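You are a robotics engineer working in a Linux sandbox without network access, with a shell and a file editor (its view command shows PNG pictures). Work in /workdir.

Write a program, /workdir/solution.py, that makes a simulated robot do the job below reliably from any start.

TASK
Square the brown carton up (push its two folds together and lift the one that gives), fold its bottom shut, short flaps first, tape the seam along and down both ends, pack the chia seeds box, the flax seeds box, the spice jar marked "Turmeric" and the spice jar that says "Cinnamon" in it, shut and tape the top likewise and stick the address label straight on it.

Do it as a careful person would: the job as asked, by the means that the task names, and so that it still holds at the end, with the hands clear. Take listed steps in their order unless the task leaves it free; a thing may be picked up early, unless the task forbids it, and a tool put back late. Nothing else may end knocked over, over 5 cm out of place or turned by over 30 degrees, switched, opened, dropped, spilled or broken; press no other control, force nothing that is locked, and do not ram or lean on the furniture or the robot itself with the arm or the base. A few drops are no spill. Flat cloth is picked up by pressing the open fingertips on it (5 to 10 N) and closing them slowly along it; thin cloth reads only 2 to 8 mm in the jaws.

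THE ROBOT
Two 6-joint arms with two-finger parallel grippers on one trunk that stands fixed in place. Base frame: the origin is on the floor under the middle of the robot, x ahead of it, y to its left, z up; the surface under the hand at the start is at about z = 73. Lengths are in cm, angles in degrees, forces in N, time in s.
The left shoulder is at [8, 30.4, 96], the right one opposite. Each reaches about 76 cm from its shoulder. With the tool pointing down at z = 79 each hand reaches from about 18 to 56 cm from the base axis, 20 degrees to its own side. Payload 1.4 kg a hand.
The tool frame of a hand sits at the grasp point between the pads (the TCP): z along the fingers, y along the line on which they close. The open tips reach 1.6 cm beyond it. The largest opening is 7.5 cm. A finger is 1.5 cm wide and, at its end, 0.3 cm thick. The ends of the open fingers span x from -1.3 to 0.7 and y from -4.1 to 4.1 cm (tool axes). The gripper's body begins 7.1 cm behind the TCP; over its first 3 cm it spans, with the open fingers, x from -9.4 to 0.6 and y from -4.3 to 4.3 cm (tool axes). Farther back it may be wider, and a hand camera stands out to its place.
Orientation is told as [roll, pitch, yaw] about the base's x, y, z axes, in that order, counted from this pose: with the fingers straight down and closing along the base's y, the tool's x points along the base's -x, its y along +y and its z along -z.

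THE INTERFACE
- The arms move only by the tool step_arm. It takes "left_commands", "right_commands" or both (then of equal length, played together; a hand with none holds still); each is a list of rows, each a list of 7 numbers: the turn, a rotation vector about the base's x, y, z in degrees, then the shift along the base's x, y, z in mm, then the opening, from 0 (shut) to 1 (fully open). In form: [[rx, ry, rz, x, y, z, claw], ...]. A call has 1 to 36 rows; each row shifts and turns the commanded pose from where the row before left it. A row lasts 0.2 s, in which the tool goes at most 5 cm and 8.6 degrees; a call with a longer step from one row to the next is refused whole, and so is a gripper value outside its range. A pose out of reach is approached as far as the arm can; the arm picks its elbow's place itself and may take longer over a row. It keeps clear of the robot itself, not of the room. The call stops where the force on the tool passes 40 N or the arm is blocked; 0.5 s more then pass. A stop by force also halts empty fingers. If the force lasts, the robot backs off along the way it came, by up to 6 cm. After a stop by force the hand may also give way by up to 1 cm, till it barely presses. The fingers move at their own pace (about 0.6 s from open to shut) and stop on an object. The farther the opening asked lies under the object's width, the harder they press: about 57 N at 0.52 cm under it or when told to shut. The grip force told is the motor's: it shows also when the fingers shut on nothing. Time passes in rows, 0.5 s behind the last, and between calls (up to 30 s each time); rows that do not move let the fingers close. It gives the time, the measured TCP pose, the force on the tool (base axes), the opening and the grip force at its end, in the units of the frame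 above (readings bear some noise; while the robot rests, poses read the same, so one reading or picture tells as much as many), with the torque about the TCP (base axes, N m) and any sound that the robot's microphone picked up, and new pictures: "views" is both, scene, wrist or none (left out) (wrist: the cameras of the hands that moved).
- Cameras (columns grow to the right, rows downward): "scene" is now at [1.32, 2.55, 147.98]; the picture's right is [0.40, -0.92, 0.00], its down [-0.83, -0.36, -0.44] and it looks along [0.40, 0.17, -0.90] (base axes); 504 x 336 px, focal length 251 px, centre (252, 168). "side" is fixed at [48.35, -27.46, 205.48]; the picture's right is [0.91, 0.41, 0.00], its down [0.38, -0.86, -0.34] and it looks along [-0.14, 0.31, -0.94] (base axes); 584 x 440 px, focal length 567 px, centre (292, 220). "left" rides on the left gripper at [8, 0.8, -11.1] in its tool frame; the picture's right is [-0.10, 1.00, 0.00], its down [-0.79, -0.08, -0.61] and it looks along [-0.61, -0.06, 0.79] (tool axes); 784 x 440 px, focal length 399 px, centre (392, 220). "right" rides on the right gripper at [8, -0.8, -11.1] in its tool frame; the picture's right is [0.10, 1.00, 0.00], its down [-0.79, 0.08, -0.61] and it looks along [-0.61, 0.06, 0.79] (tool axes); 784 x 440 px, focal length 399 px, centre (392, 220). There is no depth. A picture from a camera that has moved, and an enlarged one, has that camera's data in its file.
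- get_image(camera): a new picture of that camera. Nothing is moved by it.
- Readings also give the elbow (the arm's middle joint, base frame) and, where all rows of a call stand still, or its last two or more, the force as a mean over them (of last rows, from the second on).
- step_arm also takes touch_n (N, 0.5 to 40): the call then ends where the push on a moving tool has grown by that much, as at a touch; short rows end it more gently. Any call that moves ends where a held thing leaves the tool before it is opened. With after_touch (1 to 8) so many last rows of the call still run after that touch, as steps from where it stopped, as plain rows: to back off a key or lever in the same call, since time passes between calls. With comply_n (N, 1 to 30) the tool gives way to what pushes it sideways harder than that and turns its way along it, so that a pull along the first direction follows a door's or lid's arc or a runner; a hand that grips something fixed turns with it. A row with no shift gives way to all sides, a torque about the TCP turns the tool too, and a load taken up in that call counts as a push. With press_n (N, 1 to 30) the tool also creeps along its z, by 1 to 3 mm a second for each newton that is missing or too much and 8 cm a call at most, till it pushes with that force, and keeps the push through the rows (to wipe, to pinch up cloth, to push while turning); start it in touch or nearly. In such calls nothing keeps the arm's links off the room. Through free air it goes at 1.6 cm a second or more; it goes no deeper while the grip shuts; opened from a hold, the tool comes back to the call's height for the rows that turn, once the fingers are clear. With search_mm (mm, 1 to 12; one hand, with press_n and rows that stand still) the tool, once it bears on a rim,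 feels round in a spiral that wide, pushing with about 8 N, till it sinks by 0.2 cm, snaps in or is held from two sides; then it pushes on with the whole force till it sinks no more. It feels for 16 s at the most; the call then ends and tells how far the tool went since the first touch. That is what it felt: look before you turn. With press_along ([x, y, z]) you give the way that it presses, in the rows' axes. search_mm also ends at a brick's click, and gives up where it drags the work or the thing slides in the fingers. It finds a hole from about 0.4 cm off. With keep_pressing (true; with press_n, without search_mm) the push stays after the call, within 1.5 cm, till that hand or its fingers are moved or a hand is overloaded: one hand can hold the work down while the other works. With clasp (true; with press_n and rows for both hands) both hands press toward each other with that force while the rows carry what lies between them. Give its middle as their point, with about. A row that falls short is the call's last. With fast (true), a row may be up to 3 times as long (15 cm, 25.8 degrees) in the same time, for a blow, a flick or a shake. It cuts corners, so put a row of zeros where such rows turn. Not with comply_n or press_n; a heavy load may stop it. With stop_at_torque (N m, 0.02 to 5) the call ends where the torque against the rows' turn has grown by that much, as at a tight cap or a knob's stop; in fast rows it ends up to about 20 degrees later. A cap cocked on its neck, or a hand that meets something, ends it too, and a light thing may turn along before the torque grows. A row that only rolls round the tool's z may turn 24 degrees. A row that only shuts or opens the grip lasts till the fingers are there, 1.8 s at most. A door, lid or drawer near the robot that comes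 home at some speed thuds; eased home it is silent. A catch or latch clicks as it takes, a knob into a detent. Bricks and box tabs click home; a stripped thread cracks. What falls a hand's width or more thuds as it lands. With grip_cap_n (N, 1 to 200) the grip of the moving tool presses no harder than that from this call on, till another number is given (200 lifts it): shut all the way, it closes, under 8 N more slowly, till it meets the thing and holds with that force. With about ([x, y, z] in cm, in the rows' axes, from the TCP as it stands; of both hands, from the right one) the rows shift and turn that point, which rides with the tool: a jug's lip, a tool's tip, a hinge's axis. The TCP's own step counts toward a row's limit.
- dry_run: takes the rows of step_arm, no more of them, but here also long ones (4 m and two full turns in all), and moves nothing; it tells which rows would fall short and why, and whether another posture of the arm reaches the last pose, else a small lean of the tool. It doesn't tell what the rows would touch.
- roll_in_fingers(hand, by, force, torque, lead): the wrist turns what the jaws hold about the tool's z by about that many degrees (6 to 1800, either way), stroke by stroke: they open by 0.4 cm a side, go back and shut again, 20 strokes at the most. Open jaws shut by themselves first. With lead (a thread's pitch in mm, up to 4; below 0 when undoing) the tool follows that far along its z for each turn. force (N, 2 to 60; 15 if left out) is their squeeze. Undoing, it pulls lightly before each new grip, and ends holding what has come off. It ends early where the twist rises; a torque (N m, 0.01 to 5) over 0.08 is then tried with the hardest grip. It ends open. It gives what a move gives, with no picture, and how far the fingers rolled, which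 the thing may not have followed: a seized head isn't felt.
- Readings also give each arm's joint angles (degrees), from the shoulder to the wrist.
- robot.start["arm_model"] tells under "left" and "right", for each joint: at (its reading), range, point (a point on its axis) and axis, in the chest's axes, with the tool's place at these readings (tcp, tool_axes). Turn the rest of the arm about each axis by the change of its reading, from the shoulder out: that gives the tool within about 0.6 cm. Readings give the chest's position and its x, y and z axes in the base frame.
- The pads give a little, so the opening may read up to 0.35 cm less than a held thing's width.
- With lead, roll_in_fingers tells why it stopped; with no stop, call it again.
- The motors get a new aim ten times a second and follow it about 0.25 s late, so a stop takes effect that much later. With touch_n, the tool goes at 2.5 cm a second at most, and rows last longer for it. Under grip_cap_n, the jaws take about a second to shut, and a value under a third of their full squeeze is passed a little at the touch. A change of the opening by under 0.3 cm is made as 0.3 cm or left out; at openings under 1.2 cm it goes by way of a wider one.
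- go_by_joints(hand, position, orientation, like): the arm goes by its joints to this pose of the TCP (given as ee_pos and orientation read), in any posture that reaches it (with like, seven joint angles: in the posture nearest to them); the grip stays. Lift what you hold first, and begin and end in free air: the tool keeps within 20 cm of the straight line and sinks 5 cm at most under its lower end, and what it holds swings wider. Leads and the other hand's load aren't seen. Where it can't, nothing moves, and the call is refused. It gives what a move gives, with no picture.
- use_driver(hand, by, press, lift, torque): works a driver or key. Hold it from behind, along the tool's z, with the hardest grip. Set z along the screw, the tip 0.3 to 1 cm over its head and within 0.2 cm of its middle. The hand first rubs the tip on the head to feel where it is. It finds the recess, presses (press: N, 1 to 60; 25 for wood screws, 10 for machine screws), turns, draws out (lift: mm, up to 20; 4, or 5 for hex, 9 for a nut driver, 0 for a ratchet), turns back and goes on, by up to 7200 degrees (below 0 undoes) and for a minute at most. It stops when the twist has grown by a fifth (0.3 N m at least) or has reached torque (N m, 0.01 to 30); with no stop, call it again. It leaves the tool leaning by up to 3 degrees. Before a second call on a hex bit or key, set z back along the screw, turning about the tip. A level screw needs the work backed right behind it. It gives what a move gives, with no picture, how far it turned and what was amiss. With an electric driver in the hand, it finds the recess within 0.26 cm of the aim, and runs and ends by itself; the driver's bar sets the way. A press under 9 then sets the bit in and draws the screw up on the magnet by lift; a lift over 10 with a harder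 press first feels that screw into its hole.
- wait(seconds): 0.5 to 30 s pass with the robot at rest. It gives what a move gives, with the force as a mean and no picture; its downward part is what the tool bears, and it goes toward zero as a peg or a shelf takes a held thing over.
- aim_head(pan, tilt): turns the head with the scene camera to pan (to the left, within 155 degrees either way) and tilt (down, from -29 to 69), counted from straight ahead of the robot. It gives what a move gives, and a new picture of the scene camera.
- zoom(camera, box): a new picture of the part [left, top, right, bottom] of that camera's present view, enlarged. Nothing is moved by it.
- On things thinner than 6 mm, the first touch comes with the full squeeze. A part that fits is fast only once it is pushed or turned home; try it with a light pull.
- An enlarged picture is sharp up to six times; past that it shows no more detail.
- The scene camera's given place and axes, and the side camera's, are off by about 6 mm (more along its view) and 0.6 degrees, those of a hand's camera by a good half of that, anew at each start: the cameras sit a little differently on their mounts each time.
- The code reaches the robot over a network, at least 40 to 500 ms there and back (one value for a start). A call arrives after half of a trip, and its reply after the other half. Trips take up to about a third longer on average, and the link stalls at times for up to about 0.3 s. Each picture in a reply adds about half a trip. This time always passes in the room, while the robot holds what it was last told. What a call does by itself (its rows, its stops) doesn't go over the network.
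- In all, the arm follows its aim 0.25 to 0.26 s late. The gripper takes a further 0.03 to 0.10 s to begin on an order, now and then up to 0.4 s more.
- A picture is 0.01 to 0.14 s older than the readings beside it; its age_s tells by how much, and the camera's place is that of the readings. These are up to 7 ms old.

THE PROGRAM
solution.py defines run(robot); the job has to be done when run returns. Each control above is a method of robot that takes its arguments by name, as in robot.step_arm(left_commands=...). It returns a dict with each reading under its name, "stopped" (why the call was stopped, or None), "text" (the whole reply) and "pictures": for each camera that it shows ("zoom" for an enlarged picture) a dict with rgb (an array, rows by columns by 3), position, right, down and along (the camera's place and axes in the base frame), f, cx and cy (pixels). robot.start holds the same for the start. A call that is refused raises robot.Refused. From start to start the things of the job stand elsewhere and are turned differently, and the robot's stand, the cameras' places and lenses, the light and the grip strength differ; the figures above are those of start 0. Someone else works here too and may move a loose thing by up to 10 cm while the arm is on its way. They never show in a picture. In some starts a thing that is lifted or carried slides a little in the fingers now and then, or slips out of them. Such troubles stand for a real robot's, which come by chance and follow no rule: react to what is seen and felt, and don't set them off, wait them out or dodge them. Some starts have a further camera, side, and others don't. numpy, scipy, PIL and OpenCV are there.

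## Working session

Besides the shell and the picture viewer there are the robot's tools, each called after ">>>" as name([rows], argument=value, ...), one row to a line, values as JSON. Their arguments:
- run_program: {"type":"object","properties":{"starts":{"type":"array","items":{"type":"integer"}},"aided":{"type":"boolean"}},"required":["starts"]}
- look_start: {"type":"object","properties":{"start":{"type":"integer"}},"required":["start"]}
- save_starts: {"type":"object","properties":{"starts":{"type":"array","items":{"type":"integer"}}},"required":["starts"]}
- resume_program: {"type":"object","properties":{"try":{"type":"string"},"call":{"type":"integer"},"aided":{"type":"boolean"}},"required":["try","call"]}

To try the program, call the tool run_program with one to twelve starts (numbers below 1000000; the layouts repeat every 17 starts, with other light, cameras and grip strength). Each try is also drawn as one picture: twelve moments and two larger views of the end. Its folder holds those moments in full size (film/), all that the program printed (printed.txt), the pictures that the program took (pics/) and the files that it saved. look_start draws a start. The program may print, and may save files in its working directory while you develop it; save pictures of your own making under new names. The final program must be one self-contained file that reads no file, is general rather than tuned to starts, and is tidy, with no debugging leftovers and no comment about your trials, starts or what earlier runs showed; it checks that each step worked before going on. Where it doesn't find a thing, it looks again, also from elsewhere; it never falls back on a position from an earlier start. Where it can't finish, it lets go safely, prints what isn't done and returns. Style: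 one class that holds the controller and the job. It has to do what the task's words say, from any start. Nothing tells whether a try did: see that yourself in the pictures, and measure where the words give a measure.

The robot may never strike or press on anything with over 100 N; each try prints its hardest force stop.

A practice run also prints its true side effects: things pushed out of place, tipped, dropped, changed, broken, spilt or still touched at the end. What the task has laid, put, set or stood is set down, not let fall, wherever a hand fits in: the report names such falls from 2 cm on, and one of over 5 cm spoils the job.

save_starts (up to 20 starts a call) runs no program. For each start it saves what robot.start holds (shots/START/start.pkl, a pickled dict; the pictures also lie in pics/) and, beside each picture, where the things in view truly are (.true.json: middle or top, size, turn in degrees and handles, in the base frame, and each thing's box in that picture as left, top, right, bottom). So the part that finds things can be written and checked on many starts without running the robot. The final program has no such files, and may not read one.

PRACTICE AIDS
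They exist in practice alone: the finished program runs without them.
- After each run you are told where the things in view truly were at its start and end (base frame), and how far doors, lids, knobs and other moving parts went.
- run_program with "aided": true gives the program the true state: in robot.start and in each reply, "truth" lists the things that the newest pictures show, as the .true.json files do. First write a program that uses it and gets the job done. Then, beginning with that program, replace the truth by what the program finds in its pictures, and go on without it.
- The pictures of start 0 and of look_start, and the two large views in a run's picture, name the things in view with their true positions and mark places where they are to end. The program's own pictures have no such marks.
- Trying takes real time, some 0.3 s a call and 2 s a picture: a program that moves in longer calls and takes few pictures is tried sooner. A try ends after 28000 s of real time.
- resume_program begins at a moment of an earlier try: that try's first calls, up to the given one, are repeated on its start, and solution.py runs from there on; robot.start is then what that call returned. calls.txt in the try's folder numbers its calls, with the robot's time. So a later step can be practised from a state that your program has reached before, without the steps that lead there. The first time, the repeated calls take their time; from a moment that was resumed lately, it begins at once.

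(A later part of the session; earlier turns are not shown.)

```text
Gave up: did not feel the edge of the flat carton. Not done: square the carton up, stand the carton bottom up, fold the short bottom flaps, fold the long bottom flaps, tape the bottom, tip the carton over, stand the carton upright, pack the chia seeds box, pack the flax seeds box, pack the turmeric jar, pack the cinnamon jar, fold the short top flaps, fold the long top flaps, tape the top, stick the label on, put the tape gun back, take the hands away

start 268: the program ran to its end; ended at 1588 s after 558 calls; force stops 0; side effects: none; picture: runs/144_start268/film.png
truly, at the start (base frame, cm): brown carton middle [51.3, -6.8, 73.2], turned -70.0 degrees; chia seeds box middle [55.8, 38.9, 77.2], turned -172.0 degrees; brown carton inside top [47.3, -8.3, 79.8], turned -70.0 degrees; flax seeds box middle [45.1, 38.1, 77.2], turned 179.0 degrees; spice jar middle [55.0, 47.4, 77.0], turned -166.0 degrees; spice jar middle [44.5, 46.6, 77.0], turned 176.0 degrees; address label middle [51.3, 28.4, 81.0], turned -176.0 degrees; brown carton left bottom flap middle [43.1, -7.1, 73.8], turned to 0.0 degrees (shut 90.0, open 0.0); brown carton front bottom flap middle [43.6, -9.6, 73.2], turned to 0.0 degrees (shut 90.0, open 0.0); lid middle [44.5, 46.6, 79.9], turned 176.0 degrees; brown carton left wall middle [50.4, -4.5, 73.8], turned to 2.0 degrees (shut 90.0, open 0.0); brown carton back bottom flap middle [48.0, -21.8, 74.0], turned to 0.0 degrees (shut 90.0, open 0.0); lid middle [55.0, 47.4, 79.9], turned -166.0 degrees; brown carton left top flap middle [57.7, -1.9, 73.8], turned to 0.0 degrees (shut 90.0, open 0.0); brown carton front top flap middle [58.9, -4.1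, 73.2], turned to 0.0 degrees (shut 90.0, open 0.0); brown carton back wall middle [55.6, -19.1, 74.0], turned to 178.0 degrees (shut 90.0, open 0.0)
truly, at the end (base frame, cm): chia seeds box middle [51.1, -19.1, 77.4], turned -139.0 degrees; brown carton inside top [47.3, -18.2, 73.8], turned -48.0 degrees; flax seeds box middle [47.1, -14.1, 77.4], turned -139.0 degrees; spice jar middle [47.0, -23.0, 77.2], turned 112.0 degrees; spice jar middle [42.9, -18.0, 77.2], turned 176.0 degrees; address label middle [49.3, -16.2, 83.0], turned -138.0 degrees; red tape gun middle [49.0, -45.0, 76.4], turned 4.0 degrees; parcel fittings tray middle [49.3, -45.0, 73.4], turned -86.0 degrees; brown carton back wall middle [42.3, -22.8, 78.0], turned to 90.3 degrees (shut 90.0, open 0.0)
truly, parts that move: brown carton left bottom flap turns from 90 (shut) to 0 (open) degrees: 0 at the start, 0 to 106.4 on the way, 89.6 at the end; brown carton front bottom flap turns from 90 (shut) to 0 (open) degrees: 0 at the start, -1.5 to 90.4 on the way, 90 at the end; brown carton left wall turns from 90 (shut) to 0 (open) degrees: 2 at the start, 2 to 135 on the way, 89.7 at the end; brown carton back bottom flap turns from 90 (shut) to 0 (open) degrees: 0 at the start, -12.9 to 90.4 on the way, 90 at the end; brown carton left top flap turns from 90 (shut) to 0 (open) degrees: 0 at the start, 0 to 99.9 on the way, 89.9 at the end; brown carton front top flap turns from 90 (shut) to 0 (open) degrees: 0 at the start, -11 to 90.4 on the way, 90.2 at the end; brown carton back wall turns from 90 (shut) to 0 (open) degrees: 178 at the start, 45 to 178 on the way, 90.3 at the end; brown carton right bottom flap turns from 90 (shut) to 0 (open) degrees: -0 at the start, -1.8 to 104.1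 on the way, 89.6 at the end
The carton is packed, taped and labelled.

start 269: the program ran to its end; ended at 2259 s after 786 calls; force stops 0; side effects: none; picture: runs/144_start269/film.png
truly, at the start (base frame, cm): brown carton middle [39.9, -26.1, 73.2], turned -88.0 degrees; chia seeds box middle [42.0, 12.3, 77.2], turned -93.0 degrees; brown carton inside top [35.7, -26.2, 79.9], turned -88.0 degrees; flax seeds box middle [40.7, 1.6, 77.2], turned -102.0 degrees; spice jar middle [33.5, 13.1, 77.0], turned -87.0 degrees; spice jar middle [32.2, 2.7, 77.0], turned -105.0 degrees; address label middle [51.4, 5.8, 81.0], turned -97.0 degrees; brown carton left bottom flap middle [32.1, -23.8, 73.8], turned to 0.0 degrees (shut 90.0, open 0.0); brown carton front bottom flap middle [31.8, -26.3, 73.2], turned to -0.0 degrees (shut 90.0, open 0.0); brown carton left wall middle [39.8, -23.6, 73.8], turned to 2.0 degrees (shut 90.0, open 0.0); brown carton back bottom flap middle [32.2, -39.3, 74.0], turned to 0.0 degrees (shut 90.0, open 0.0); lid middle [33.5, 13.1, 79.9], turned -87.0 degrees; brown carton back wall middle [40.3, -39.1, 74.0], turned to 178.0 degrees (shut 90.0, open 0.0); brown carton left top flap middle [47.6, -23.3, 73.8], turned to 0.0 degrees (shut 90.0, open 0.0); brown carton front top flap middle [48.1, -25.8, 73.2], turned to -0.0 degrees (shut 90.0, open 0.0); lid middle [32.2, 2.7, 79.9], turned -105.0 degrees
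truly, at the end (base frame, cm): chia seeds box middle [50.1, -21.9, 77.4], turned -140.0 degrees; brown carton inside top [46.1, -20.7, 73.8], turned -50.0 degrees; flax seeds box middle [46.1, -16.8, 77.4], turned 38.0 degrees; spice jar middle [44.7, -24.3, 77.1], turned -50.0 degrees; spice jar middle [41.0, -20.3, 77.2], turned -110.0 degrees; address label middle [47.9, -18.5, 83.0], turned -140.0 degrees; red tape gun middle [43.2, -62.0, 76.4], turned 1.0 degrees; parcel fittings tray middle [43.3, -61.9, 73.4], turned -89.0 degrees; brown carton back wall middle [41.0, -25.0, 78.0], turned to 90.4 degrees (shut 90.0, open 0.0); brown carton back top flap middle [43.5, -22.9, 82.8], turned to 90.2 degrees (shut 90.0, open 0.0); lid middle [44.3, -23.8, 80.0], turned -50.0 degrees
truly, parts that move: brown carton left bottom flap turns from 90 (shut) to 0 (open) degrees: 0 at the start, -0.3 to 110.3 on the way, 89.6 at the end; brown carton front bottom flap turns from 90 (shut) to 0 (open) degrees: -0 at the start, -1.7 to 90.4 on the way, 90 at the end; brown carton left wall turns from 90 (shut) to 0 (open) degrees: 2 at the start, 2 to 135 on the way, 89.6 at the end; brown carton back bottom flap turns from 90 (shut) to 0 (open) degrees: 0 at the start, -14.3 to 90.4 on the way, 90 at the end; brown carton back wall turns from 90 (shut) to 0 (open) degrees: 178 at the start, 45 to 178 on the way, 90.4 at the end; brown carton left top flap turns from 90 (shut) to 0 (open) degrees: 0 at the start, 0 to 100.1 on the way, 89.9 at the end; brown carton front top flap turns from 90 (shut) to 0 (open) degrees: -0 at the start, -11.4 to 90.4 on the way, 90.2 at the end; brown carton back top flap turns from 90 (shut) to 0 (open) degrees: 0 at the start, -0.4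 to 90.4 on the way, 90.2 at the end
Setback: the tape does not hold the seam.
Setback: an arm was stopped: stopped in row 7 (left hand): the held thing left the tool; the commanded pose is now the measured one.
Setback: the tape does not hold the seam.
Setback: an arm was stopped: stopped in row 9 (right hand): the held thing left the tool; the commanded pose is now the measured one.
The carton is packed, taped and labelled.

start 270: the program ran to its end; ended at 1726 s after 643 calls; force stops 0; side effects: none; picture: runs/144_start270/film.png
truly, at the start (base frame, cm): brown carton middle [51.7, -17.8, 73.2], turned -101.0 degrees; chia seeds box middle [50.8, 9.1, 77.2], turned 46.0 degrees; brown carton inside top [47.6, -17.0, 79.8], turned -101.0 degrees; flax seeds box middle [58.8, 16.2, 77.2], turned 37.0 degrees; spice jar middle [56.6, 2.9, 77.0], turned 52.0 degrees; spice jar middle [64.4, 9.9, 77.0], turned 34.0 degrees; address label middle [47.9, 20.1, 81.0], turned 42.0 degrees; label feeder middle [45.4, 23.0, 77.2], turned 42.0 degrees; brown carton left bottom flap middle [44.6, -13.9, 73.8], turned to 0.0 degrees (shut 90.0, open 0.0); brown carton front bottom flap middle [43.7, -16.3, 73.2], turned to 0.0 degrees (shut 90.0, open 0.0); parcel parts tray middle [52.0, 15.6, 73.4], turned 42.0 degrees; lid middle [56.6, 2.9, 79.9], turned 52.0 degrees; brown carton back bottom flap middle [41.2, -29.0, 74.0], turned to 0.0 degrees (shut 90.0, open 0.0); brown carton left wall middle [52.2, -15.4, 73.8], turned to 2.0 degrees (shut 90.0, open 0.0); brown carton back wall middle [49.2, -30.6, 74.0], turned to 178.0 degrees (shut 90.0, open 0.0); lid middle [64.4, 9.9, 79.9], turned 34.0 degrees
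truly, at the end (base frame, cm): chia seeds box middle [49.6, -20.1, 77.4], turned 42.0 degrees; brown carton inside top [45.7, -19.3, 73.8], turned -49.0 degrees; flax seeds box middle [45.7, -15.8, 77.4], turned 41.0 degrees; spice jar middle [45.3, -24.0, 77.2], turned -12.0 degrees; spice jar middle [41.1, -19.0, 77.2], turned -75.0 degrees; address label middle [48.2, -17.5, 83.0], turned 41.0 degrees; parcel fittings tray middle [53.3, -56.9, 73.4], turned -88.0 degrees; red tape gun middle [53.5, -56.9, 76.4], turned 2.0 degrees; brown carton back wall middle [40.7, -23.7, 78.0], turned to 90.3 degrees (shut 90.0, open 0.0); brown carton back top flap middle [43.2, -21.6, 82.8], turned to 90.2 degrees (shut 90.0, open 0.0); lid middle [45.3, -24.0, 80.2], turned -12.0 degrees
truly, parts that move: brown carton left bottom flap turns from 90 (shut) to 0 (open) degrees: 0 at the start, -0.6 to 108.8 on the way, 89.6 at the end; brown carton front bottom flap turns from 90 (shut) to 0 (open) degrees: 0 at the start, -0.4 to 90.4 on the way, 90 at the end; brown carton back bottom flap turns from 90 (shut) to 0 (open) degrees: 0 at the start, -10.4 to 90.4 on the way, 90 at the end; brown carton left wall turns from 90 (shut) to 0 (open) degrees: 2 at the start, 2 to 135 on the way, 89.7 at the end; brown carton back wall turns from 90 (shut) to 0 (open) degrees: 178 at the start, 45 to 178 on the way, 90.3 at the end; brown carton left top flap turns from 90 (shut) to 0 (open) degrees: 0 at the start, 0 to 98 on the way, 89.9 at the end; brown carton front top flap turns from 90 (shut) to 0 (open) degrees: 0 at the start, -10.5 to 90.4 on the way, 90.2 at the end; brown carton right bottom flap turns from 90 (shut) to 0 (open) degrees: -0 at the start, -1.7 to 104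 on the way, 89.8 at the end
Setback: something is in the way of the left hand.
The carton is packed, taped and labelled.

start 271: the program ran to its end; ended at 1465 s after 559 calls; force stops 0; side effects: none; picture: runs/144_start271/film.png
truly, at the start (base frame, cm): brown carton middle [45.8, -10.5, 73.2], turned -88.0 degrees; chia seeds box middle [38.1, 24.2, 77.2], turned -19.0 degrees; brown carton inside top [41.5, -10.6, 79.8], turned -88.0 degrees; flax seeds box middle [47.9, 20.0, 77.2], turned -28.0 degrees; spice jar middle [34.9, 16.4, 77.0], turned -13.0 degrees; spice jar middle [44.5, 12.2, 77.0], turned -31.0 degrees; address label middle [46.9, 31.4, 81.0], turned -23.0 degrees; lid middle [34.9, 16.4, 79.9], turned -13.0 degrees; lid middle [44.5, 12.2, 79.9], turned -31.0 degrees; brown carton left bottom flap middle [37.9, -8.2, 73.8], turned to 0.0 degrees (shut 90.0, open 0.0); brown carton front bottom flap middle [37.6, -10.7, 73.2], turned to 0.0 degrees (shut 90.0, open 0.0); parcel parts tray middle [44.5, 25.8, 73.4], turned -23.0 degrees; label feeder middle [48.4, 34.9, 77.2], turned -23.0 degrees; brown carton left wall middle [45.7, -7.9, 73.8], turned to 2.0 degrees (shut 90.0, open 0.0); brown carton back bottom flap middle [38.0, -23.7, 74.0], turned to 0.0 degrees (shut 90.0, open 0.0); brown carton back wall middle [46.2, -23.4, 74.0], turned to 178.0 degrees (shut 90.0, open 0.0)
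truly, at the end (base frame, cm): chia seeds box middle [51.4, -19.9, 77.4], turned 43.0 degrees; brown carton inside top [47.1, -19.0, 73.8], turned -48.0 degrees; flax seeds box middle [46.9, -14.9, 77.4], turned 40.0 degrees; spice jar middle [47.1, -23.9, 77.2], turned 58.0 degrees; spice jar middle [42.9, -18.7, 77.2], turned 30.0 degrees; address label middle [49.0, -16.8, 83.0], turned -139.0 degrees; red tape gun middle [44.2, -46.4, 76.4], turned -8.0 degrees; parcel fittings tray middle [44.3, -46.9, 73.4], turned -98.0 degrees; label feeder middle [48.4, 34.9, 77.2], turned -23.0 degrees; brown carton back wall middle [42.1, -23.5, 78.0], turned to 90.3 degrees (shut 90.0, open 0.0); brown carton back top flap middle [44.6, -21.3, 82.8], turned to 90.2 degrees (shut 90.0, open 0.0)
truly, parts that move: brown carton left bottom flap turns from 90 (shut) to 0 (open) degrees: 0 at the start, 0 to 104.2 on the way, 89.6 at the end; brown carton front bottom flap turns from 90 (shut) to 0 (open) degrees: 0 at the start, -0.2 to 90.4 on the way, 90 at the end; brown carton left wall turns from 90 (shut) to 0 (open) degrees: 2 at the start, 2 to 91.6 on the way, 89.7 at the end; brown carton back bottom flap turns from 90 (shut) to 0 (open) degrees: 0 at the start, -14.1 to 90.4 on the way, 90 at the end; brown carton back wall turns from 90 (shut) to 0 (open) degrees: 178 at the start, 45 to 178 on the way, 90.3 at the end; brown carton left top flap turns from 90 (shut) to 0 (open) degrees: 0 at the start, 0 to 98.7 on the way, 89.9 at the end; brown carton front top flap turns from 90 (shut) to 0 (open) degrees: 0 at the start, -12.4 to 90.4 on the way, 90.2 at the end; brown carton right bottom flap turns from 90 (shut) to 0 (open) degrees: -0 at the start,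 -1.2 to 103.7 on the way, 89.6 at the end
The carton is packed, taped and labelled.

start 272: the program ran to its end; ended at 1609 s after 611 calls; force stops 0; side effects: none; picture: runs/144_start272/film.png
truly, at the start (base frame, cm): brown carton middle [33.4, -1.2, 73.2], turned -84.0 degrees; chia seeds box middle [35.5, 38.8, 77.2], turned -134.0 degrees; brown carton inside top [29.2, -1.6, 79.8], turned -84.0 degrees; flax seeds box middle [27.5, 31.7, 77.2], turned -143.0 degrees; spice jar middle [29.7, 45.1, 77.0], turned -128.0 degrees; spice jar middle [21.9, 38.1, 77.0], turned -146.0 degrees; address label middle [38.4, 27.8, 81.0], turned -138.0 degrees; brown carton left bottom flap middle [25.4, 0.6, 73.8], turned to 0.0 degrees (shut 90.0, open 0.0); lid middle [21.9, 38.1, 79.9], turned -146.0 degrees; brown carton left wall middle [33.1, 1.3, 73.8], turned to 2.0 degrees (shut 90.0, open 0.0); brown carton front bottom flap middle [25.3, -2.0, 73.2], turned to 0.0 degrees (shut 90.0, open 0.0); lid middle [29.7, 45.1, 79.9], turned -128.0 degrees; brown carton left top flap middle [40.8, 2.1, 73.8], turned to 0.0 degrees (shut 90.0, open 0.0); brown carton front top flap middle [41.5, -0.4, 73.2], turned to 0.0 degrees (shut 90.0, open 0.0); brown carton back bottom flap middle [26.5, -14.9, 74.0], turned to 0.0 degrees (shut 90.0, open 0.0); brown carton back wall middle [34.6, -14.1, 74.0], turned to 178.0 degrees (shut 90.0, open 0.0)
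truly, at the end (base frame, cm): chia seeds box middle [50.9, -18.8, 77.4], turned -140.0 degrees; brown carton inside top [46.6, -17.5, 73.8], turned -49.0 degrees; flax seeds box middle [46.6, -13.3, 77.4], turned -140.0 degrees; spice jar middle [46.7, -22.5, 77.2], turned -132.0 degrees; spice jar middle [42.3, -17.1, 77.2], turned -91.0 degrees; address label middle [48.7, -15.3, 83.0], turned -139.0 degrees; red tape gun middle [32.9, -42.2, 76.4], turned 0.0 degrees; parcel fittings tray middle [33.0, -42.7, 73.4], turned -89.0 degrees; parcel parts tray middle [34.3, 32.4, 73.4], turned -138.0 degrees; label feeder middle [40.9, 25.0, 77.2], turned -138.0 degrees
truly, parts that move: brown carton left bottom flap turns from 90 (shut) to 0 (open) degrees: 0 at the start, 0 to 107.4 on the way, 89.6 at the end; brown carton left wall turns from 90 (shut) to 0 (open) degrees: 2 at the start, 2 to 91.6 on the way, 89.9 at the end; brown carton front bottom flap turns from 90 (shut) to 0 (open) degrees: 0 at the start, -1.6 to 90.4 on the way, 90 at the end; brown carton left top flap turns from 90 (shut) to 0 (open) degrees: 0 at the start, -0.7 to 99.9 on the way, 89.9 at the end; brown carton front top flap turns from 90 (shut) to 0 (open) degrees: 0 at the start, -11.1 to 90.4 on the way, 90.2 at the end; brown carton back bottom flap turns from 90 (shut) to 0 (open) degrees: 0 at the start, -13.2 to 90.4 on the way, 90 at the end; brown carton back wall turns from 90 (shut) to 0 (open) degrees: 178 at the start, 45 to 178 on the way, 90.1 at the end; brown carton back top flap turns from 90 (shut) to 0 (open) degrees: 0 at the start, -0.2 to 90.4 on the way, 90.2 at the end
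The carton is packed, taped and labelled.
```

```bash
cd /workdir && cp -r src src_144; sed -n '/def step_off/,$p' src/g_open.py
```

```text
    def step_off(self, hand, edge, offsets, drop):
        """Sets fingertips down on the flat carton, and then ever farther out till they come down lower. Returns that pose."""
        levels = []
        for frame in shift(offsets) @ edge:
            self.move(hand, shift(1.8 * Z) @ frame, frame, step=.5)
            levels.append(self.fingertip(hand)[2])
            self.note('probe', hand, levels[-1] - TABLE)
            if levels[-1] < levels[0] - drop:
                self.note('stepped off', hand, np.array(levels) - TABLE)
                return frame
            self.move(hand, shift(1.8 * Z) @ frame, step=1, hold=0)
        raise Trouble('did not feel the edge of the flat carton')

    def start_opening(self):
        """Pins the narrow strip of the lower layer that stands out, pushes the right fold towards the left one and lifts it."""
        e, up, near = self.carton['frame'][:3, :3].T
        strip = apply(self.carton['frame'], (0, -WIDTH / 2 - BOARD, HEIGHT / 2 + FLAP))
        angles = (2, 6, 10, 15, 20, 28, 35, 42)
        tips = [self.fold_tip(self.carton, angle) for angle in angles]
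        behind = tips[0] + .7 * e - .1 * up
        around = self.obstacles(['carton', 'table', 'trays'])
        ways, cost = self.pin_poses([strip + 4 * up, strip], [18])
        above, pin = self.choose('hold the flat carton', 'left', ways, around, cost, opening=0, other=())
        ways, cost = self.fold_poses([behind + 5 * up, behind, *tips, self.fold_tip(self.carton, 20) + 2 * e])
        way = self.choose('push the fold', 'right', ways, around, cost, opening=FULL_OPENING, other=self.along('left', pin, 0))
        self.travel('right', way[0], FULL_OPENING, hold=0)
        self.travel('left', above, 0, hold=0)
        self.confirm_carton()
        pin = shift(.2 * up) @ self.step_off('left', pin, np.outer(np.r_[-1.2, np.arange(-.45, 1.2, .14)], near), .25)
        self.move('left', pushing(pin, -12 * up), hold=2)
        self.step_off('right', shift(-.2 * up) @ way[1], np.outer([-2.2, 0, .5, 1, 1.5, 2], e), .4)
        self.move('right', *(pushing(frame, -6 * e) for frame in way[2:-1]), step=.5, hold=8)
        self.move('right', pushing(way[-3], -3 * e), way[-1], shift(5 * up) @ way[-1], step=1)
        self.move('left', pin, shift(2 * near + 2 * up) @ pin, step=1)
        self.carton['skew'] = 18

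    def overbend(self):
        """Pushes the half open carton as far past square as the goods allow, since its creases spring back."""
        carton = self.carton
        e, up, near = carton['frame'][:3, :3].T
        last = next((skew for skew in range(OVERBEND, 95, -3) if self.bending_room(carton_place(carton), skew) > .7), 95)
        self.note('bend to', last)
        angles = np.linspace(carton['skew'], last, 12)
        spot = apply(carton['frame'], (1, -WIDTH / 2, HEIGHT / 2 + FLAP - .9))
        around = self.obstacles(['carton', 'table', 'trays'])
        ways, cost = self.pin_poses([spot + 3.5 * near + 2.5 * up, spot + up, spot], [40, 36, 32])
        before, above, pin = self.choose('hold the carton down', 'left', ways, around, cost, opening=0, other=())
        tips = [self.fold_tip(carton, angle) for angle in (*angles, *np.linspace(last, .76 * last - 32, 5)[1:])]
        ways, cost = self.fold_poses([tips[0] + 2.5 * e + 4 * up, tips[0] + 2.5 * e, *tips, tips[-1] + 1.5 * (e + up)])
        way = self.choose('push the fold', 'right', ways, around, cost, opening=FULL_OPENING, other=self.along('left', pin, 0))
        self.travel('left', before, 0, hold=0)
        self.travel('right', way[0], FULL_OPENING, hold=0)
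        self.confirm_carton()
        self.follow({'left': [above, pin, pushing(pin, -12 * up)], 'right': [way[1]] * 3}, step=1)
        pushes = [(cos(angle) * up * (angle > 90) - sin(angle) * e) * np.interp(angle, (100, OVERBEND), (3, 5.5))
                  for angle in angles]
        self.move('right', *(pushing(frame, push) for frame, push in zip(way[2:-5], pushes)), step=1)
        self.call('wait', seconds=12)
        self.move('right', *way[-5:], step=1.5)
        self.move('left', pin, before, step=1)
        self.carton = dict(carton, skew=max(carton['skew'], .76 * last - 14))

    def square_up(self):
        """Opens the flat carton to a square tube that lies on its front wall."""
        for _ in range(9):
            if self.carton['skew'] > SQUARE_ENOUGH - 16 * self.whim:
                return
            self.align_carton()
            if self.carton['skew'] < 9:
                self.start_opening()
            else:
                self.overbend()
            self.check_carton(skew=8)
        if self.carton['skew'] < 78:
            raise Trouble('could not square the carton up')
```

```bash
cd /workdir && ls runs/144_start269/pics | grep "png" | awk -F_ '$1>290{printf "%s ",$0}' | sed 's/_zoom.png//g;s/.png//g'; echo; awk '$4=="go_by_joints"||$4=="get_image"{printf "%s:%s:%s ",$1,$2,substr($4,1,3)}' runs/144_start269/calls.txt | cut -c190-; echo; cat > dev/t267.py <<'EOF'
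def run(robot):
    import sys
    out = sys.stdout; sys.stdout = open('log.txt', 'w', buffering=1)
    b = Dev(robot); b.last = 5
    try: b.do_job()
    except Exception: traceback.print_exc(file=sys.stdout)
    sys.stdout = out; L = open('log.txt').read().splitlines()
    print(*[l[:90] for l in dict.fromkeys(l for l in L if 'TROUBLE' in l)][:4], L[-1][:90], sep='\n')
EOF
./build dev/t267.py
```

```text
298 299 301 308 316 347 348 349 355 356 357 358 359 360 361 362 363 364 365 366 367 368 370 377 385 414 415 416 421_right 426 432 439 447 450_right 451 470 471 474_left 475 485 486 487 488 489 490 491 492 493 494 498_left 499 517 518 521_left 522 540_right 541 560 564_right 565 583 588 596 601 610 620 632 636 647 648 650 653 659 667 696 697 698 703 704 705 706 707 708 709 710 711 712 713 714 715 716 718 728 729 730 731 732 733 734 735 736 737 738 739 740 741 744 750 758 788 789 790 794_right 799_left 800 808 822 823 833 834 835 838 849 850 
get 370:1130.8:get 398:1225.7:get 421:1279.9:get 428:1294.8:go_ 444:1334.4:get 467:1389.9:get 485:1434.1:get 508:1489.9:get 662:1913.1:go_ 732:2098.8:get 737:2121.1:get 
```

>>> run_program(starts=[267,269], aided=true)

```text
start 267: the program ran to its end; ended at 819 s after 320 calls; force stops 0; side effects: none; picture: runs/145_start267/film.png
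truly, at the start (base frame, cm): brown carton middle [40.8, -10.3, 73.2], turned 5.0 degrees; chia seeds box middle [40.4, 27.9, 77.2], turned -20.0 degrees; brown carton inside top [41.2, -14.5, 79.8], turned 5.0 degrees; flax seeds box middle [50.2, 23.5, 77.2], turned -29.0 degrees; spice jar middle [37.2, 20.0, 77.0], turned -14.0 degrees; spice jar middle [46.8, 15.8, 77.0], turned -32.0 degrees; address label middle [49.3, 35.0, 81.0], turned -24.0 degrees; brown carton left top flap middle [37.7, -2.8, 73.8], turned to 0.0 degrees (shut 90.0, open 0.0); brown carton left wall middle [38.3, -10.5, 73.8], turned to 2.0 degrees (shut 90.0, open 0.0); brown carton front top flap middle [40.1, -2.2, 73.2], turned to 0.0 degrees (shut 90.0, open 0.0); brown carton left bottom flap middle [39.0, -18.3, 73.8], turned to 0.0 degrees (shut 90.0, open 0.0); brown carton front bottom flap middle [41.5, -18.4, 73.2], turned to 0.0 degrees (shut 90.0, open 0.0); lid middle [37.2, 20.0, 79.9], turned -14.0 degrees; lid middle [46.8, 15.8, 79.9], turned -32.0 degrees; brown carton back top flap middle [53.1, -1.1, 74.0], turned to 0.0 degrees (shut 90.0, open 0.0); brown carton back wall middle [53.8, -9.2, 74.0], turned to 178.0 degrees (shut 90.0, open 0.0)
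truly, at the end (base frame, cm): brown carton middle [43.4, -22.2, 84.4], turned -46.0 degrees; chia seeds box middle [40.4, 27.9, 77.2], turned -20.0 degrees; brown carton inside top [48.2, -17.5, 88.6], turned -46.0 degrees; flax seeds box middle [50.2, 23.5, 77.2], turned -29.0 degrees; spice jar middle [37.2, 20.0, 77.0], turned -14.0 degrees; spice jar middle [46.8, 15.8, 77.0], turned -32.0 degrees; address label middle [49.3, 35.0, 81.0], turned -24.0 degrees; red tape gun middle [41.4, -49.9, 76.4], turned 26.0 degrees; parcel fittings tray middle [43.0, -47.2, 73.4], turned -87.0 degrees; label feeder middle [50.8, 38.5, 77.2], turned -24.0 degrees; lid middle [37.2, 20.0, 79.9], turned -14.0 degrees; brown carton front bottom flap middle [45.8, -19.9, 89.2], turned to 90.3 degrees (shut 90.0, open 0.0)
truly, parts that move: brown carton left top flap turns from 90 (shut) to 0 (open) degrees: 0 at the start, 0 to 0.5 on the way, 0.4 at the end; brown carton left wall turns from 90 (shut) to 0 (open) degrees: 2 at the start, 2 to 135 on the way, 89.5 at the end; brown carton front top flap turns from 90 (shut) to 0 (open) degrees: 0 at the start, 0 to 1.4 on the way, 1.1 at the end; brown carton left bottom flap turns from 90 (shut) to 0 (open) degrees: 0 at the start, -0.3 to 108.1 on the way, 89.9 at the end; brown carton front bottom flap turns from 90 (shut) to 0 (open) degrees: 0 at the start, -1.5 to 90.4 on the way, 90.3 at the end; brown carton back top flap turns from 90 (shut) to 0 (open) degrees: 0 at the start, 0 to 1.6 on the way, 0 at the end; brown carton back wall turns from 90 (shut) to 0 (open) degrees: 178 at the start, 45 to 178 on the way, 90.5 at the end; brown carton back bottom flap turns from 90 (shut) to 0 (open) degrees: 0 at the start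, -13.6 to 90.4 on the way, 90.3 at the end
The carton is packed, taped and labelled.

start 269: the program ran to its end; ended at 892 s after 305 calls; force stops 0; side effects: none; picture: runs/145_start269/film.png
truly, at the start (base frame, cm): brown carton middle [39.9, -26.1, 73.2], turned -88.0 degrees; chia seeds box middle [42.0, 12.3, 77.2], turned -93.0 degrees; brown carton inside top [35.7, -26.2, 79.9], turned -88.0 degrees; flax seeds box middle [40.7, 1.6, 77.2], turned -102.0 degrees; spice jar middle [33.5, 13.1, 77.0], turned -87.0 degrees; spice jar middle [32.2, 2.7, 77.0], turned -105.0 degrees; address label middle [51.4, 5.8, 81.0], turned -97.0 degrees; brown carton left bottom flap middle [32.1, -23.8, 73.8], turned to 0.0 degrees (shut 90.0, open 0.0); brown carton front bottom flap middle [31.8, -26.3, 73.2], turned to -0.0 degrees (shut 90.0, open 0.0); brown carton left wall middle [39.8, -23.6, 73.8], turned to 2.0 degrees (shut 90.0, open 0.0); brown carton back bottom flap middle [32.2, -39.3, 74.0], turned to 0.0 degrees (shut 90.0, open 0.0); lid middle [33.5, 13.1, 79.9], turned -87.0 degrees; brown carton back wall middle [40.3, -39.1, 74.0], turned to 178.0 degrees (shut 90.0, open 0.0); brown carton left top flap middle [47.6, -23.3, 73.8], turned to 0.0 degrees (shut 90.0, open 0.0); brown carton front top flap middle [48.1, -25.8, 73.2], turned to -0.0 degrees (shut 90.0, open 0.0); lid middle [32.2, 2.7, 79.9], turned -105.0 degrees
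truly, at the end (base frame, cm): brown carton middle [41.5, -23.6, 84.4], turned -49.0 degrees; chia seeds box middle [42.0, 12.3, 77.2], turned -93.0 degrees; brown carton inside top [46.5, -19.2, 88.6], turned -49.0 degrees; flax seeds box middle [40.7, 1.6, 77.2], turned -102.0 degrees; spice jar middle [33.5, 13.1, 77.0], turned -87.0 degrees; spice jar middle [32.2, 2.7, 77.0], turned -105.0 degrees; address label middle [51.4, 5.8, 81.0], turned -97.0 degrees; red tape gun middle [43.9, -62.2, 76.4], turned 21.0 degrees; parcel fittings tray middle [43.2, -61.9, 73.4], turned -89.0 degrees; brown carton front bottom flap middle [44.0, -21.4, 89.2], turned to 90.3 degrees (shut 90.0, open 0.0); brown carton front top flap middle [41.5, -23.6, 76.3], turned to 0.9 degrees (shut 90.0, open 0.0)
truly, parts that move: brown carton left bottom flap turns from 90 (shut) to 0 (open) degrees: 0 at the start, -0.5 to 109.9 on the way, 90 at the end; brown carton front bottom flap turns from 90 (shut) to 0 (open) degrees: -0 at the start, -1.5 to 90.4 on the way, 90.3 at the end; brown carton left wall turns from 90 (shut) to 0 (open) degrees: 2 at the start, 2 to 135 on the way, 89.5 at the end; brown carton back bottom flap turns from 90 (shut) to 0 (open) degrees: 0 at the start, -13.9 to 90.4 on the way, 90.3 at the end; brown carton back wall turns from 90 (shut) to 0 (open) degrees: 178 at the start, 45 to 178 on the way, 90.5 at the end; brown carton left top flap turns from 90 (shut) to 0 (open) degrees: 0 at the start, 0 to 0 on the way, 0 at the end; brown carton front top flap turns from 90 (shut) to 0 (open) degrees: -0 at the start, -0 to 1.5 on the way, 0.9 at the end; brown carton back top flap turns from 90 (shut) to 0 (open) degrees: 0 at the start, 0 to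 2 on the way, 1.6 at the end
The carton is packed, taped and labelled.
```

```bash
cd /workdir; sed -n 1,45p runs/145_start267/log.txt | cut -c1-170; echo; grep -n "stanbottup" -A60 runs/145_start269/log.txt | cut -d- -f2- | grep -v "^ *m q\|confirm\|overlap" | cut -c1-130
```

```text
   cal 0.05 [-0.46 -0.06 -1.25 -0.36  0.44 -0.51] []
   found label 0.45 [ 49.12  34.85 245.44] (9.0, 5.8, 7.5)
   found chia seeds box 0.45 [ 40.28  27.8  158.19] (5.6, 3.6, 7.4)
   found flax seeds box 0.39 [ 50.06  23.38 151.72] (5.6, 3.6, 7.4)
   found turmeric jar 0.33 [36.41 19.56 -0.12] (4.1, 4.1, 7.4)
   found cinnamon jar 0.38 [46.42 15.54  0.04] (4.1, 4.1, 7.4)
   cal 0.05 [-0.44 -0.07 -1.38 -0.19  0.46 -0.49] [-0.01 -0.01  0.03 -0.02]
   found label 0.48 [ 49.43  34.8  245.61] (9.0, 5.8, 7.5)
   found chia seeds box 0.45 [ 40.57  27.83 158.78] (5.6, 3.6, 7.4)
   found flax seeds box 0.39 [ 50.42  23.41 151.7 ] (5.6, 3.6, 7.4)
   found turmeric jar 0.34 [36.66 19.52 -0.06] (4.1, 4.1, 7.4)
   found cinnamon jar 0.38 [46.77 15.53  0.01] (4.1, 4.1, 7.4)
[66] 00looktablover t=152 real=120 cpu=26
   confirm carton 0.31 730
   overlap 0.98244804
   confirm carton 0.35 710
   overlap 0.98296475
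   confirm carton 0.45 337
   overlap 0.9643246
   stepped off left [1.08 1.09 1.09 1.08 1.07 1.05 1.02 1.01 0.48]
   stepped off right [1.29 0.28]
  m q=1.32 at [50.1 -9.3 79.8] yaw -92.0 skew 19 up [0. 0. 0. 0.] [123]  C=[50.2, -8.9, 73.2] yaw -92.0 tilt 0
   bend to 134
   confirm carton 0.32 652
   overlap 0.976561
  m q=1.28 at [50.1 -9.  79.8] yaw -91.6 skew 91 up [ 0.  0. -0.  0.] [135]  C=[50.2, -8.9, 73.2] yaw -91.0 tilt 0 rightW=92
[135] 01squaup t=362 real=268 cpu=33
   confirm carton 0.36 711
   overlap 0.9443908
  m q=1.20 at [ 40.8 -15.5  84.3] yaw -85.9 skew 88 up [ 1. -2.  1. -0.] [151]  C=[33.9, -15.5, 84.4] yaw -85.0 tilt 90 rightW=86
[151] 02stanbottup t=401 real=296 cpu=36
   confirm carton 0.29 918
   overlap 0.9168922
  m q=1.17 at [ 40.7 -15.2  84.3] yaw -84.5 skew 87 up [-0. 23. -3. -1.] [166]  C=[33.9, -15.4, 84.4] yaw -84.0 tilt 90 rightB=28 rightW=86
   confirm carton 0.31 630
   overlap 0.931885
  m q=1.19 at [ 40.8 -15.3  84.3] yaw -83.8 skew 86 up [ 1. 23. -3. 28.] [182]  C=[34.1, -15.7, 84.4] yaw -83.0 tilt 90 rightB=28 rightW=85
   confirm carton 0.29 884
   overlap 0.8974742
  m q=1.23 at [ 40.8 -15.4  84.3] yaw -83.9 skew 87 up [-1. 63. -7. 64.] [196]  C=[34.2, -15.8, 84.4] yaw -83.0 tilt 90 rightB=63
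[196] 03foldshorbottflap t=514 real=387 cpu=41
   confirm carton 0.34 614
   overlap 0.9075194
  m q=1.21 at [ 47.6 -17.9  84.3] yaw -47.2 skew 87 up [-1. 62. -4. 63.] [210]  C=[42.7, -22.0, 84.4] yaw -47.0 tilt 90
   confirm carton 0.31 687

29:[138] 02stanbottup t=418 real=305 cpu=41
[182] 03foldshorbottflap t=543 real=402 cpu=46
[236] 04foldlongbottflap t=696 real=526 cpu=52
   gun [-0.63 -0.13 -0.03 -0.3   0.04 -0.04] 0.48
   roll [12.61 -0.02 -3.97] 
   roll [ 9.7   0.02 -3.92]  rip
   roll [ 9.73 -0.06 -0.85]  rip
   roll [10.96  0.13  0.21] 
   roll [7.71 0.6  1.69] 
   roll [7.42 0.44 1.64]  rip
   roll [3.02 0.57 1.72]  rip, rip
x   roll [-7.97 -0.33  1.29]  rip, rip, rip, rip rip,
   roll [-11.84   0.3   -0.74] 
   roll [-11.06   0.68  -0.75]  rip
   roll [-11.12   0.92  -3.61]  rip
   roll [-11.04   1.16  -3.89]  snap
   roll [-13.52   0.39   4.15] 
   tape [0.79 0.78]
   tape [0.54 0.51]
   tape [0.62 0.6 ]
[305] 05tapebott t=892 real=747 cpu=57
The carton is packed, taped and labelled.
```

```bash
cd /workdir && awk '$1>=64 && $1<=215{printf "%s:%s%s ",$1,int($2),($4=="zoom"?"z":"")}' runs/144_start267/calls.txt; echo; ls runs/144_start267/pics | grep png | awk -F_ '$1>70{printf "%s ",$1}'; echo; sed -n '1,/def step_off/p' src/g_open.py | sed -n '/def align_carton/,$p'; cat dev/from.py | head -5; grep -n "STATE\|def __init__" -A6 dev/wrap.py | head -30 | cut -c1-200
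```

```text
64:171z 65:171z 66:171z 67:184 68:190 69:191z 70:198 71:204 72:210 73:210z 74:211z 75:211z 76:211z 77:211z 78:212z 79:219 80:225 81:225z 82:232 83:238 84:244 85:244z 86:245z 87:245z 88:245z 89:245z 90:246z 91:248 92:252 93:257 94:261 95:262z 96:265 97:266 98:268 99:269 100:271 101:272 102:274 103:275 104:276 105:277 106:279 107:280 108:282 109:283 110:285 111:286 112:288 113:289 114:291 115:293 116:296 117:297 118:300 119:308 120:311 121:314 122:321 123:325 124:325z 125:331 126:338 127:338z 128:341 129:342 130:344 131:345 132:347 133:348 134:350 135:351 136:353 137:354 138:356 139:357 140:359 141:360 142:361 143:362 144:364 145:365 146:367 147:369 148:373 149:374 150:376 151:384 152:388 153:390 154:397 155:401 156:401z 157:409 158:410 159:416 160:417z 161:423 162:429 163:435 164:436z 165:436z 166:436z 167:436z 168:437z 169:437z 170:439 171:443 172:451 173:451z 174:454 175:455 176:457 177:458 178:460 179:461 180:463 181:464 182:466 183:467 184:468 185:470 186:471 187:472 188:474 189:475 190:477 191:478 192:480 193:481 194:483 195:484 196:486 197:487 198:489 199:490 200:491 201:496 202:500 203:504 204:504z 205:504z 206:504z 207:505z 208:505z 209:505z 210:511z 211:511z 212:512z 213:512z 214:527 215:535 
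079 081 082 083 084 085 089 095 096 097 098 099 100 104 109 110 111 112 113 114 120 153 157 189 194 198 199 200 201 202 203 208 241 242 243 244 245 246 247 248 249 250 254 287 288 289 290 291 292 293 294 295 296 300 332 333 334 335 336 337 338 339 340 341 345 376 377 378 379 380 381 382 383 384 385 389 
    def align_carton(self):
        """Brings the lying carton to where the arms can work on it, with the flaps of its free end towards the robot."""
        skew, soft = self.carton['skew'], self.carton['lower'].min() < 80
        if soft and skew > 45:
            self.align_tube()
            return
        half = (LENGTH + WIDTH * abs(cos(skew))) / 2
        u, v = grid(np.linspace(-1, 1, 11), np.linspace(-1, 1, 9))
        rim = np.column_stack([u * half, v * (HEIGHT / 2 + FLAP), 0 * u])[np.maximum(abs(u), abs(v)) == 1]
        fingers = np.array([(half + 2, side * 4.2, 0) for side in (1, -1)])

        def awkwardness(places):
            x, y, yaw = places.T
            beyond = np.maximum([2 * (abs(x - 49) - 2.7), abs(y + 17) - 15, abs(wrap(yaw + 95)) - (10 if soft else 24)], 0).sum(0)
            room = self.floor_room(places, np.vstack([rim, fingers]))
            off_middle = abs(x - 48) / 2 + abs(y + 19) / 8 + abs(wrap(yaw + 95)) / 6
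            cramped = np.interp(room, (-9, .2, 1.5), (30, 1, 0)) + 2 * np.maximum(self.table_edge + 12.8 - x, 0)
            if skew < 9:
                return beyond + off_middle + cramped + np.interp(self.bending_room(places), (-4, 1.5), (6, 0))
            return beyond + (off_middle + cramped) / 10

        places = np.column_stack(grid(np.arange(44, 55, 1.), np.arange(-32, -5, .5), np.arange(-103, -84, 4.)))
        goal = places[awkwardness(places).argmin()]
        for attempt in range(6):
            here = carton_place(self.carton)
            here[2] = goal[2] + wrap(here[2] - goal[2])
            if np.diff(awkwardness(np.array([goal, here]))) < 1.8 + .5 * attempt:
                return
            share = np.linspace(0, 1, 13)[:, None]
            bends = np.column_stack(grid(np.arange(-6, 7, 1.5), np.arange(-6, 7, 1.5), [-20, 0, 20]))[:, None]
            ways = here + (goal - here) * share + bends * np.sin(np.pi * share)**.5
            room = np.minimum(self.floor_room(ways[:, 1:-1], rim), 1.5).mean(1)
            way = ways[np.argmax(room - np.linalg.norm(bends[:, 0] * (1, 1, .2), axis=1) / 40)]
            self.drag_carton(way[:max(2, np.cumprod(abs(way[:, 2] - here[2]) < 70).sum())])
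            self.park()
            if skew < 9:
                self.find_flat_carton(self.overview())
            else:
                self.check_carton(skew=8 * soft)
        raise Trouble('could not lay the carton straight')

    def slide_carton(self, ways, force):
        """Presses fingertips on the carton at the second pose of their ways and takes it along to the last but one."""
        for hand, way in ways.items():
            self.travel(hand, way[0], 0, hold=0)
        self.confirm_carton()
        pushes = {}
        for hand, way in ways.items():
            heading = np.gradient(way[1:-1, :3, 3], axis=0)
            heading /= np.linalg.norm(heading, axis=1, keepdims=True) + .1
            pushes[hand] = [way[1], pushing(way[1], -force * Z),
                            *(pushing(frame, force * (.3 * ahead - Z)) for frame, ahead in zip(way[2:-1], heading[1:])),
                            pushing(way[-2], -force * Z), way[-2], way[-1]]
        self.follow(pushes, step=1.3)

    def drag_carton(self, places):
        """Slides the flat or shut carton's middle through places (x, y, yaw) under a fingertip of each hand."""
        top = max(corners(solid)[:, 2].max() for solid in carton_solids(self.carton)[::3])
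        level, spread, force = (TABLE + 2 * BOARD, 9.5, 5) if self.carton['skew'] <= 50 else (top, 5.3, 4)
        places = np.concatenate([places[:1], places, places[-1:]])
        frames = standing(*(places - (0, 0, places[[0, -1], 2].mean())).T, level)
        roll, lean, slant = grid(np.arange(0, 360, 45), [15, 30], [0, .25, .5, .9])
        ways, other = {}, ()
        for hand, side in SIDE.items():
            tips = apply(frames, spread * side * Y)
            tips[[0, -1], 2] = top + 4
            grips = tool(np.column_stack([slant, -side * sin(lean), -cos(lean)]), X, np.zeros(3)) @ turn(Z, roll)
            ways[hand] = self.choose('drag the carton', hand, shift(tips) @ grips[:, None], self.obstacles(['carton', 'table']),
                                     (lean - 15) / 40 + slant, opening=0, other=other)
            other = self.along(hand, ways[hand], 0)
        self.slide_carton(ways, force)
        change = places[-1] - places[0]
        self.carton = moved(self.carton, change * (1, 1, 0), change[2])

    def align_tube(self):
        """Brings the open tube, which would shear under a push from above, into reach and away from the goods."""
        distances = np.arange(3, 12, .5)
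        right_side = np.linspace((LENGTH / 2 + 2, -HEIGHT / 2 - FLAP, 0), (LENGTH / 2 + 2, HEIGHT / 2 + FLAP, 0), 9)
        for _ in range(3):
            place, (x, y) = carton_place(self.carton), self.carton['frame'][:2, 3]
            twist = wrap(-92 - place[2])
            places = place + np.outer(distances, self.carton['frame'][:3, 0])
            free = self.floor_room(places, right_side) > 0
            hemmed_in = self.carton['skew'] <= SQUARE_ENOUGH and self.bending_room(place, OVERBEND - 3) < .7
            if free[0] and (hemmed_in or y > -2 or abs(twist) > 12.5):
                cost = np.maximum(2.5 - self.bending_room(places), 0) + np.maximum(places[:, 1] + 8, 0)
                distance = distances[np.argmin(cost + abs(distances - abs(twist) / 2) / 9 + 99 * ~free)]
                self.shove_carton(distance, np.clip(twist, -3 * distance, 3 * distance))
            elif abs(x - 48.7) > 4 or y < -27 or abs(twist) > 12.5:
                self.tow_carton()
            else:
                return
            self.check_carton(skew=8)

    def shove_carton(self, distance, twist):
        """Pushes the open tube to the right with the open left fingers low on its left wall, which lines up with them."""
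        self.park('right')
        e = self.carton['frame'][:3, 0]
        states = [moved(self.carton, t * distance * e, t * twist) for t in (0, 0, 0, .25, .5, .75, 1, 1, 1)]
        walls = np.array([wall_frames(state)[LEFT] for state in states])
        gaps = shift(-np.outer([3, 1.8, .5, .5, .5, .5, .5, 1.8, 3], e) + np.outer([6, 0, 0, 0, 0, 0, 0, 0, 6], Z))
        below, lean, swing, side = grid([3.5, 2, .5, -1], np.arange(10, 111, 10), [-15, 0, 15, 30], [1, -1])
        grips = tool(np.outer(cos(lean), X) + np.outer(sin(lean), Y), np.outer(side, Y), np.zeros(3))
        grips = shift(np.outer(below, X) - BOARD * Y) @ turn(Y, swing) @ grips
        around = self.obstacles(['carton']) + list(moving_panels(states).values())
        way = self.choose('push the carton aside', 'left', gaps @ walls @ grips[:, None], around,
                          abs(swing) / 50 + abs(below - 2) / 8, opening=FULL_OPENING, tips=3)
        self.travel('left', way[0], FULL_OPENING, hold=0)
        self.confirm_carton()
        self.move('left', *way[1:], step=1)
        self.carton = states[-1]

    def tow_carton(self):
        """Pulls the open tube by its lowest flap. It trails the fingertips, so a pull to the side also turns it."""
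        x, y, yaw = carton_place(self.carton)
        aside = np.clip(np.clip(wrap(yaw + 90), -8, 8), -22 - y, -5 - y)
        offsets = np.outer([0, 0, .25, .5, .75, 1, 1], (1.3 * (49 - x), aside, 0))
        spots = apply(self.carton['frame'], (0, -WIDTH / 2, HEIGHT / 2 + FLAP - 1.3)) + offsets
        spots[[0, -1]] += 2.5 * (Z - X)
        panels = moving_panels([moved(self.carton, offset) for offset in offsets])
        around = self.obstacles(['carton', 'table']) + [panel for (_, wall), panel in panels.items() if wall != NEAR]
        ways, cost = self.pin_poses(spots, [40, 36, 32, 27])
        self.slide_carton({'left': self.choose('tow the carton', 'left', ways, around, cost, opening=0)}, 3.5)
        self.carton = moved(self.carton, .65 * offsets[-1], -aside)

    def fold_tip(self, carton, angle):
        """Where fingertips touch the lying carton's right wall, just under its upper fold, at a skew."""
        below = np.interp(angle, (36, 110), (.25, 1.5))
        return apply(carton['frame'], (LENGTH / 2 + .8 + WIDTH * cos(angle), WIDTH * (sin(angle) - .5) - BOARD - below, 0))

    def pin_poses(self, tips, leans):
        """Rows of poses in which the left fingertips come down on the lying carton's lowest flap from the robot's side."""
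        e, up, near = self.carton['frame'][:3, :3].T
        slant, lean = grid([-.2, -.05, .1, .25, .4], leans)
        along = np.outer(slant, e) - np.outer(sin(lean), near) - np.outer(cos(lean), up)
        return tool(along[:, None], -e, np.array(tips)), abs(slant - .25) + abs(lean - leans[0]) / 15

    def fold_poses(self, tips):
        """Rows of poses in which the open right fingers push the lying carton's fold."""
        e, up, _ = self.carton['frame'][:3, :3].T
        slant = np.array([-.3, -.15, .05, .2, .35])
        return tool((np.outer(slant, e) - up)[:, None], -e, np.array(tips)), 2 * abs(slant - .05)

    def step_off(self, hand, edge, offsets, drop):
def run(robot):
    import sys
    out = sys.stdout; sys.stdout = open('log.txt', 'w', buffering=1)
    b = Dev(robot); b.first, b.last = FIRST, LAST
    try: b.do_job()
14:    def __init__(s, robot):
15-        super().__init__(robot); s.n = 0; s.truth = robot.start.get('truth', []); s.t0 = time.time()
16:        if STATE:
17:            d = unpack(pickle.loads(base64.b64decode(STATE))); [d.pop(k, None) for k in ('reading', 'verbose', 'first', 'last')]; s.__dict__.update(d); s.solids.setdefault('unknown', [])
18-    def call(s, name, **a):
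19-        r = super().call(name, **a); s.n += 1
20-        if 'truth' in r: s.truth = r['truth']
21-        if name == 'step_arm' and (r['stopped'] or 'out of reach' in r['text']):
22-            print(f'[{s.n}] STOP', [l for l in r['text'].splitlines() if not l.startswith(('left_', 'right_', 'clock', 'chest', 'head'))])
23-            for h in SIDE:
```

```bash
cd /workdir && cat > /tmp/v5.py <<'EOF'
from S import *
b=bot('145_start267',66); run='144_start267'; ims=[]
for N in ([109,110,111,112,113,114],[198,199,200,201,202,203],[241,242,243,244,245,246]):
    p=mosaic(run,N,b); CartonPacker.find_flat_carton(b,p); print(N[0],np.round(b.carton['frame'][:3,3],2),round(yaw_of(b.carton['frame']),1))
for n in (120,153,157,189,208,254):
    p=mosaic(run,[n],b); c=project(p,np.array([[46,-15,73.5]]))[0].astype(int)
    im=np.pad(p['rgb'],((200,200),(200,200),(0,0)))[c[1]+200-110:c[1]+200+110,c[0]+200-190:c[0]+200+170]
    im=cv2.resize(im,None,fx=1.45,fy=1.45,interpolation=cv2.INTER_CUBIC); cv2.putText(im,str(n),(5,20),0,.7,(255,255,0),2); ims.append(im)
cv2.imwrite('/workdir/view/a.png',np.vstack([np.hstack(ims[:3]),np.hstack(ims[3:])])[...,::-1])
EOF
./py /tmp/v5.py; grep -h "stepped off left" runs/1[234]*/log.txt | awk '{print NF-3}' | sort -n | uniq -c | tr '\n' ';'; grep -l "did not feel" runs/1[1234]*/log.txt
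```

```text
109 [50.54 -9.88 79.85] -96.0
198 [49.58 -8.87 79.85] -95.4
241 [49.58 -8.86 79.85] -95.5
      5 4;     11 5;     15 6;     18 7;     17 8;      4 9;      3 10;
```

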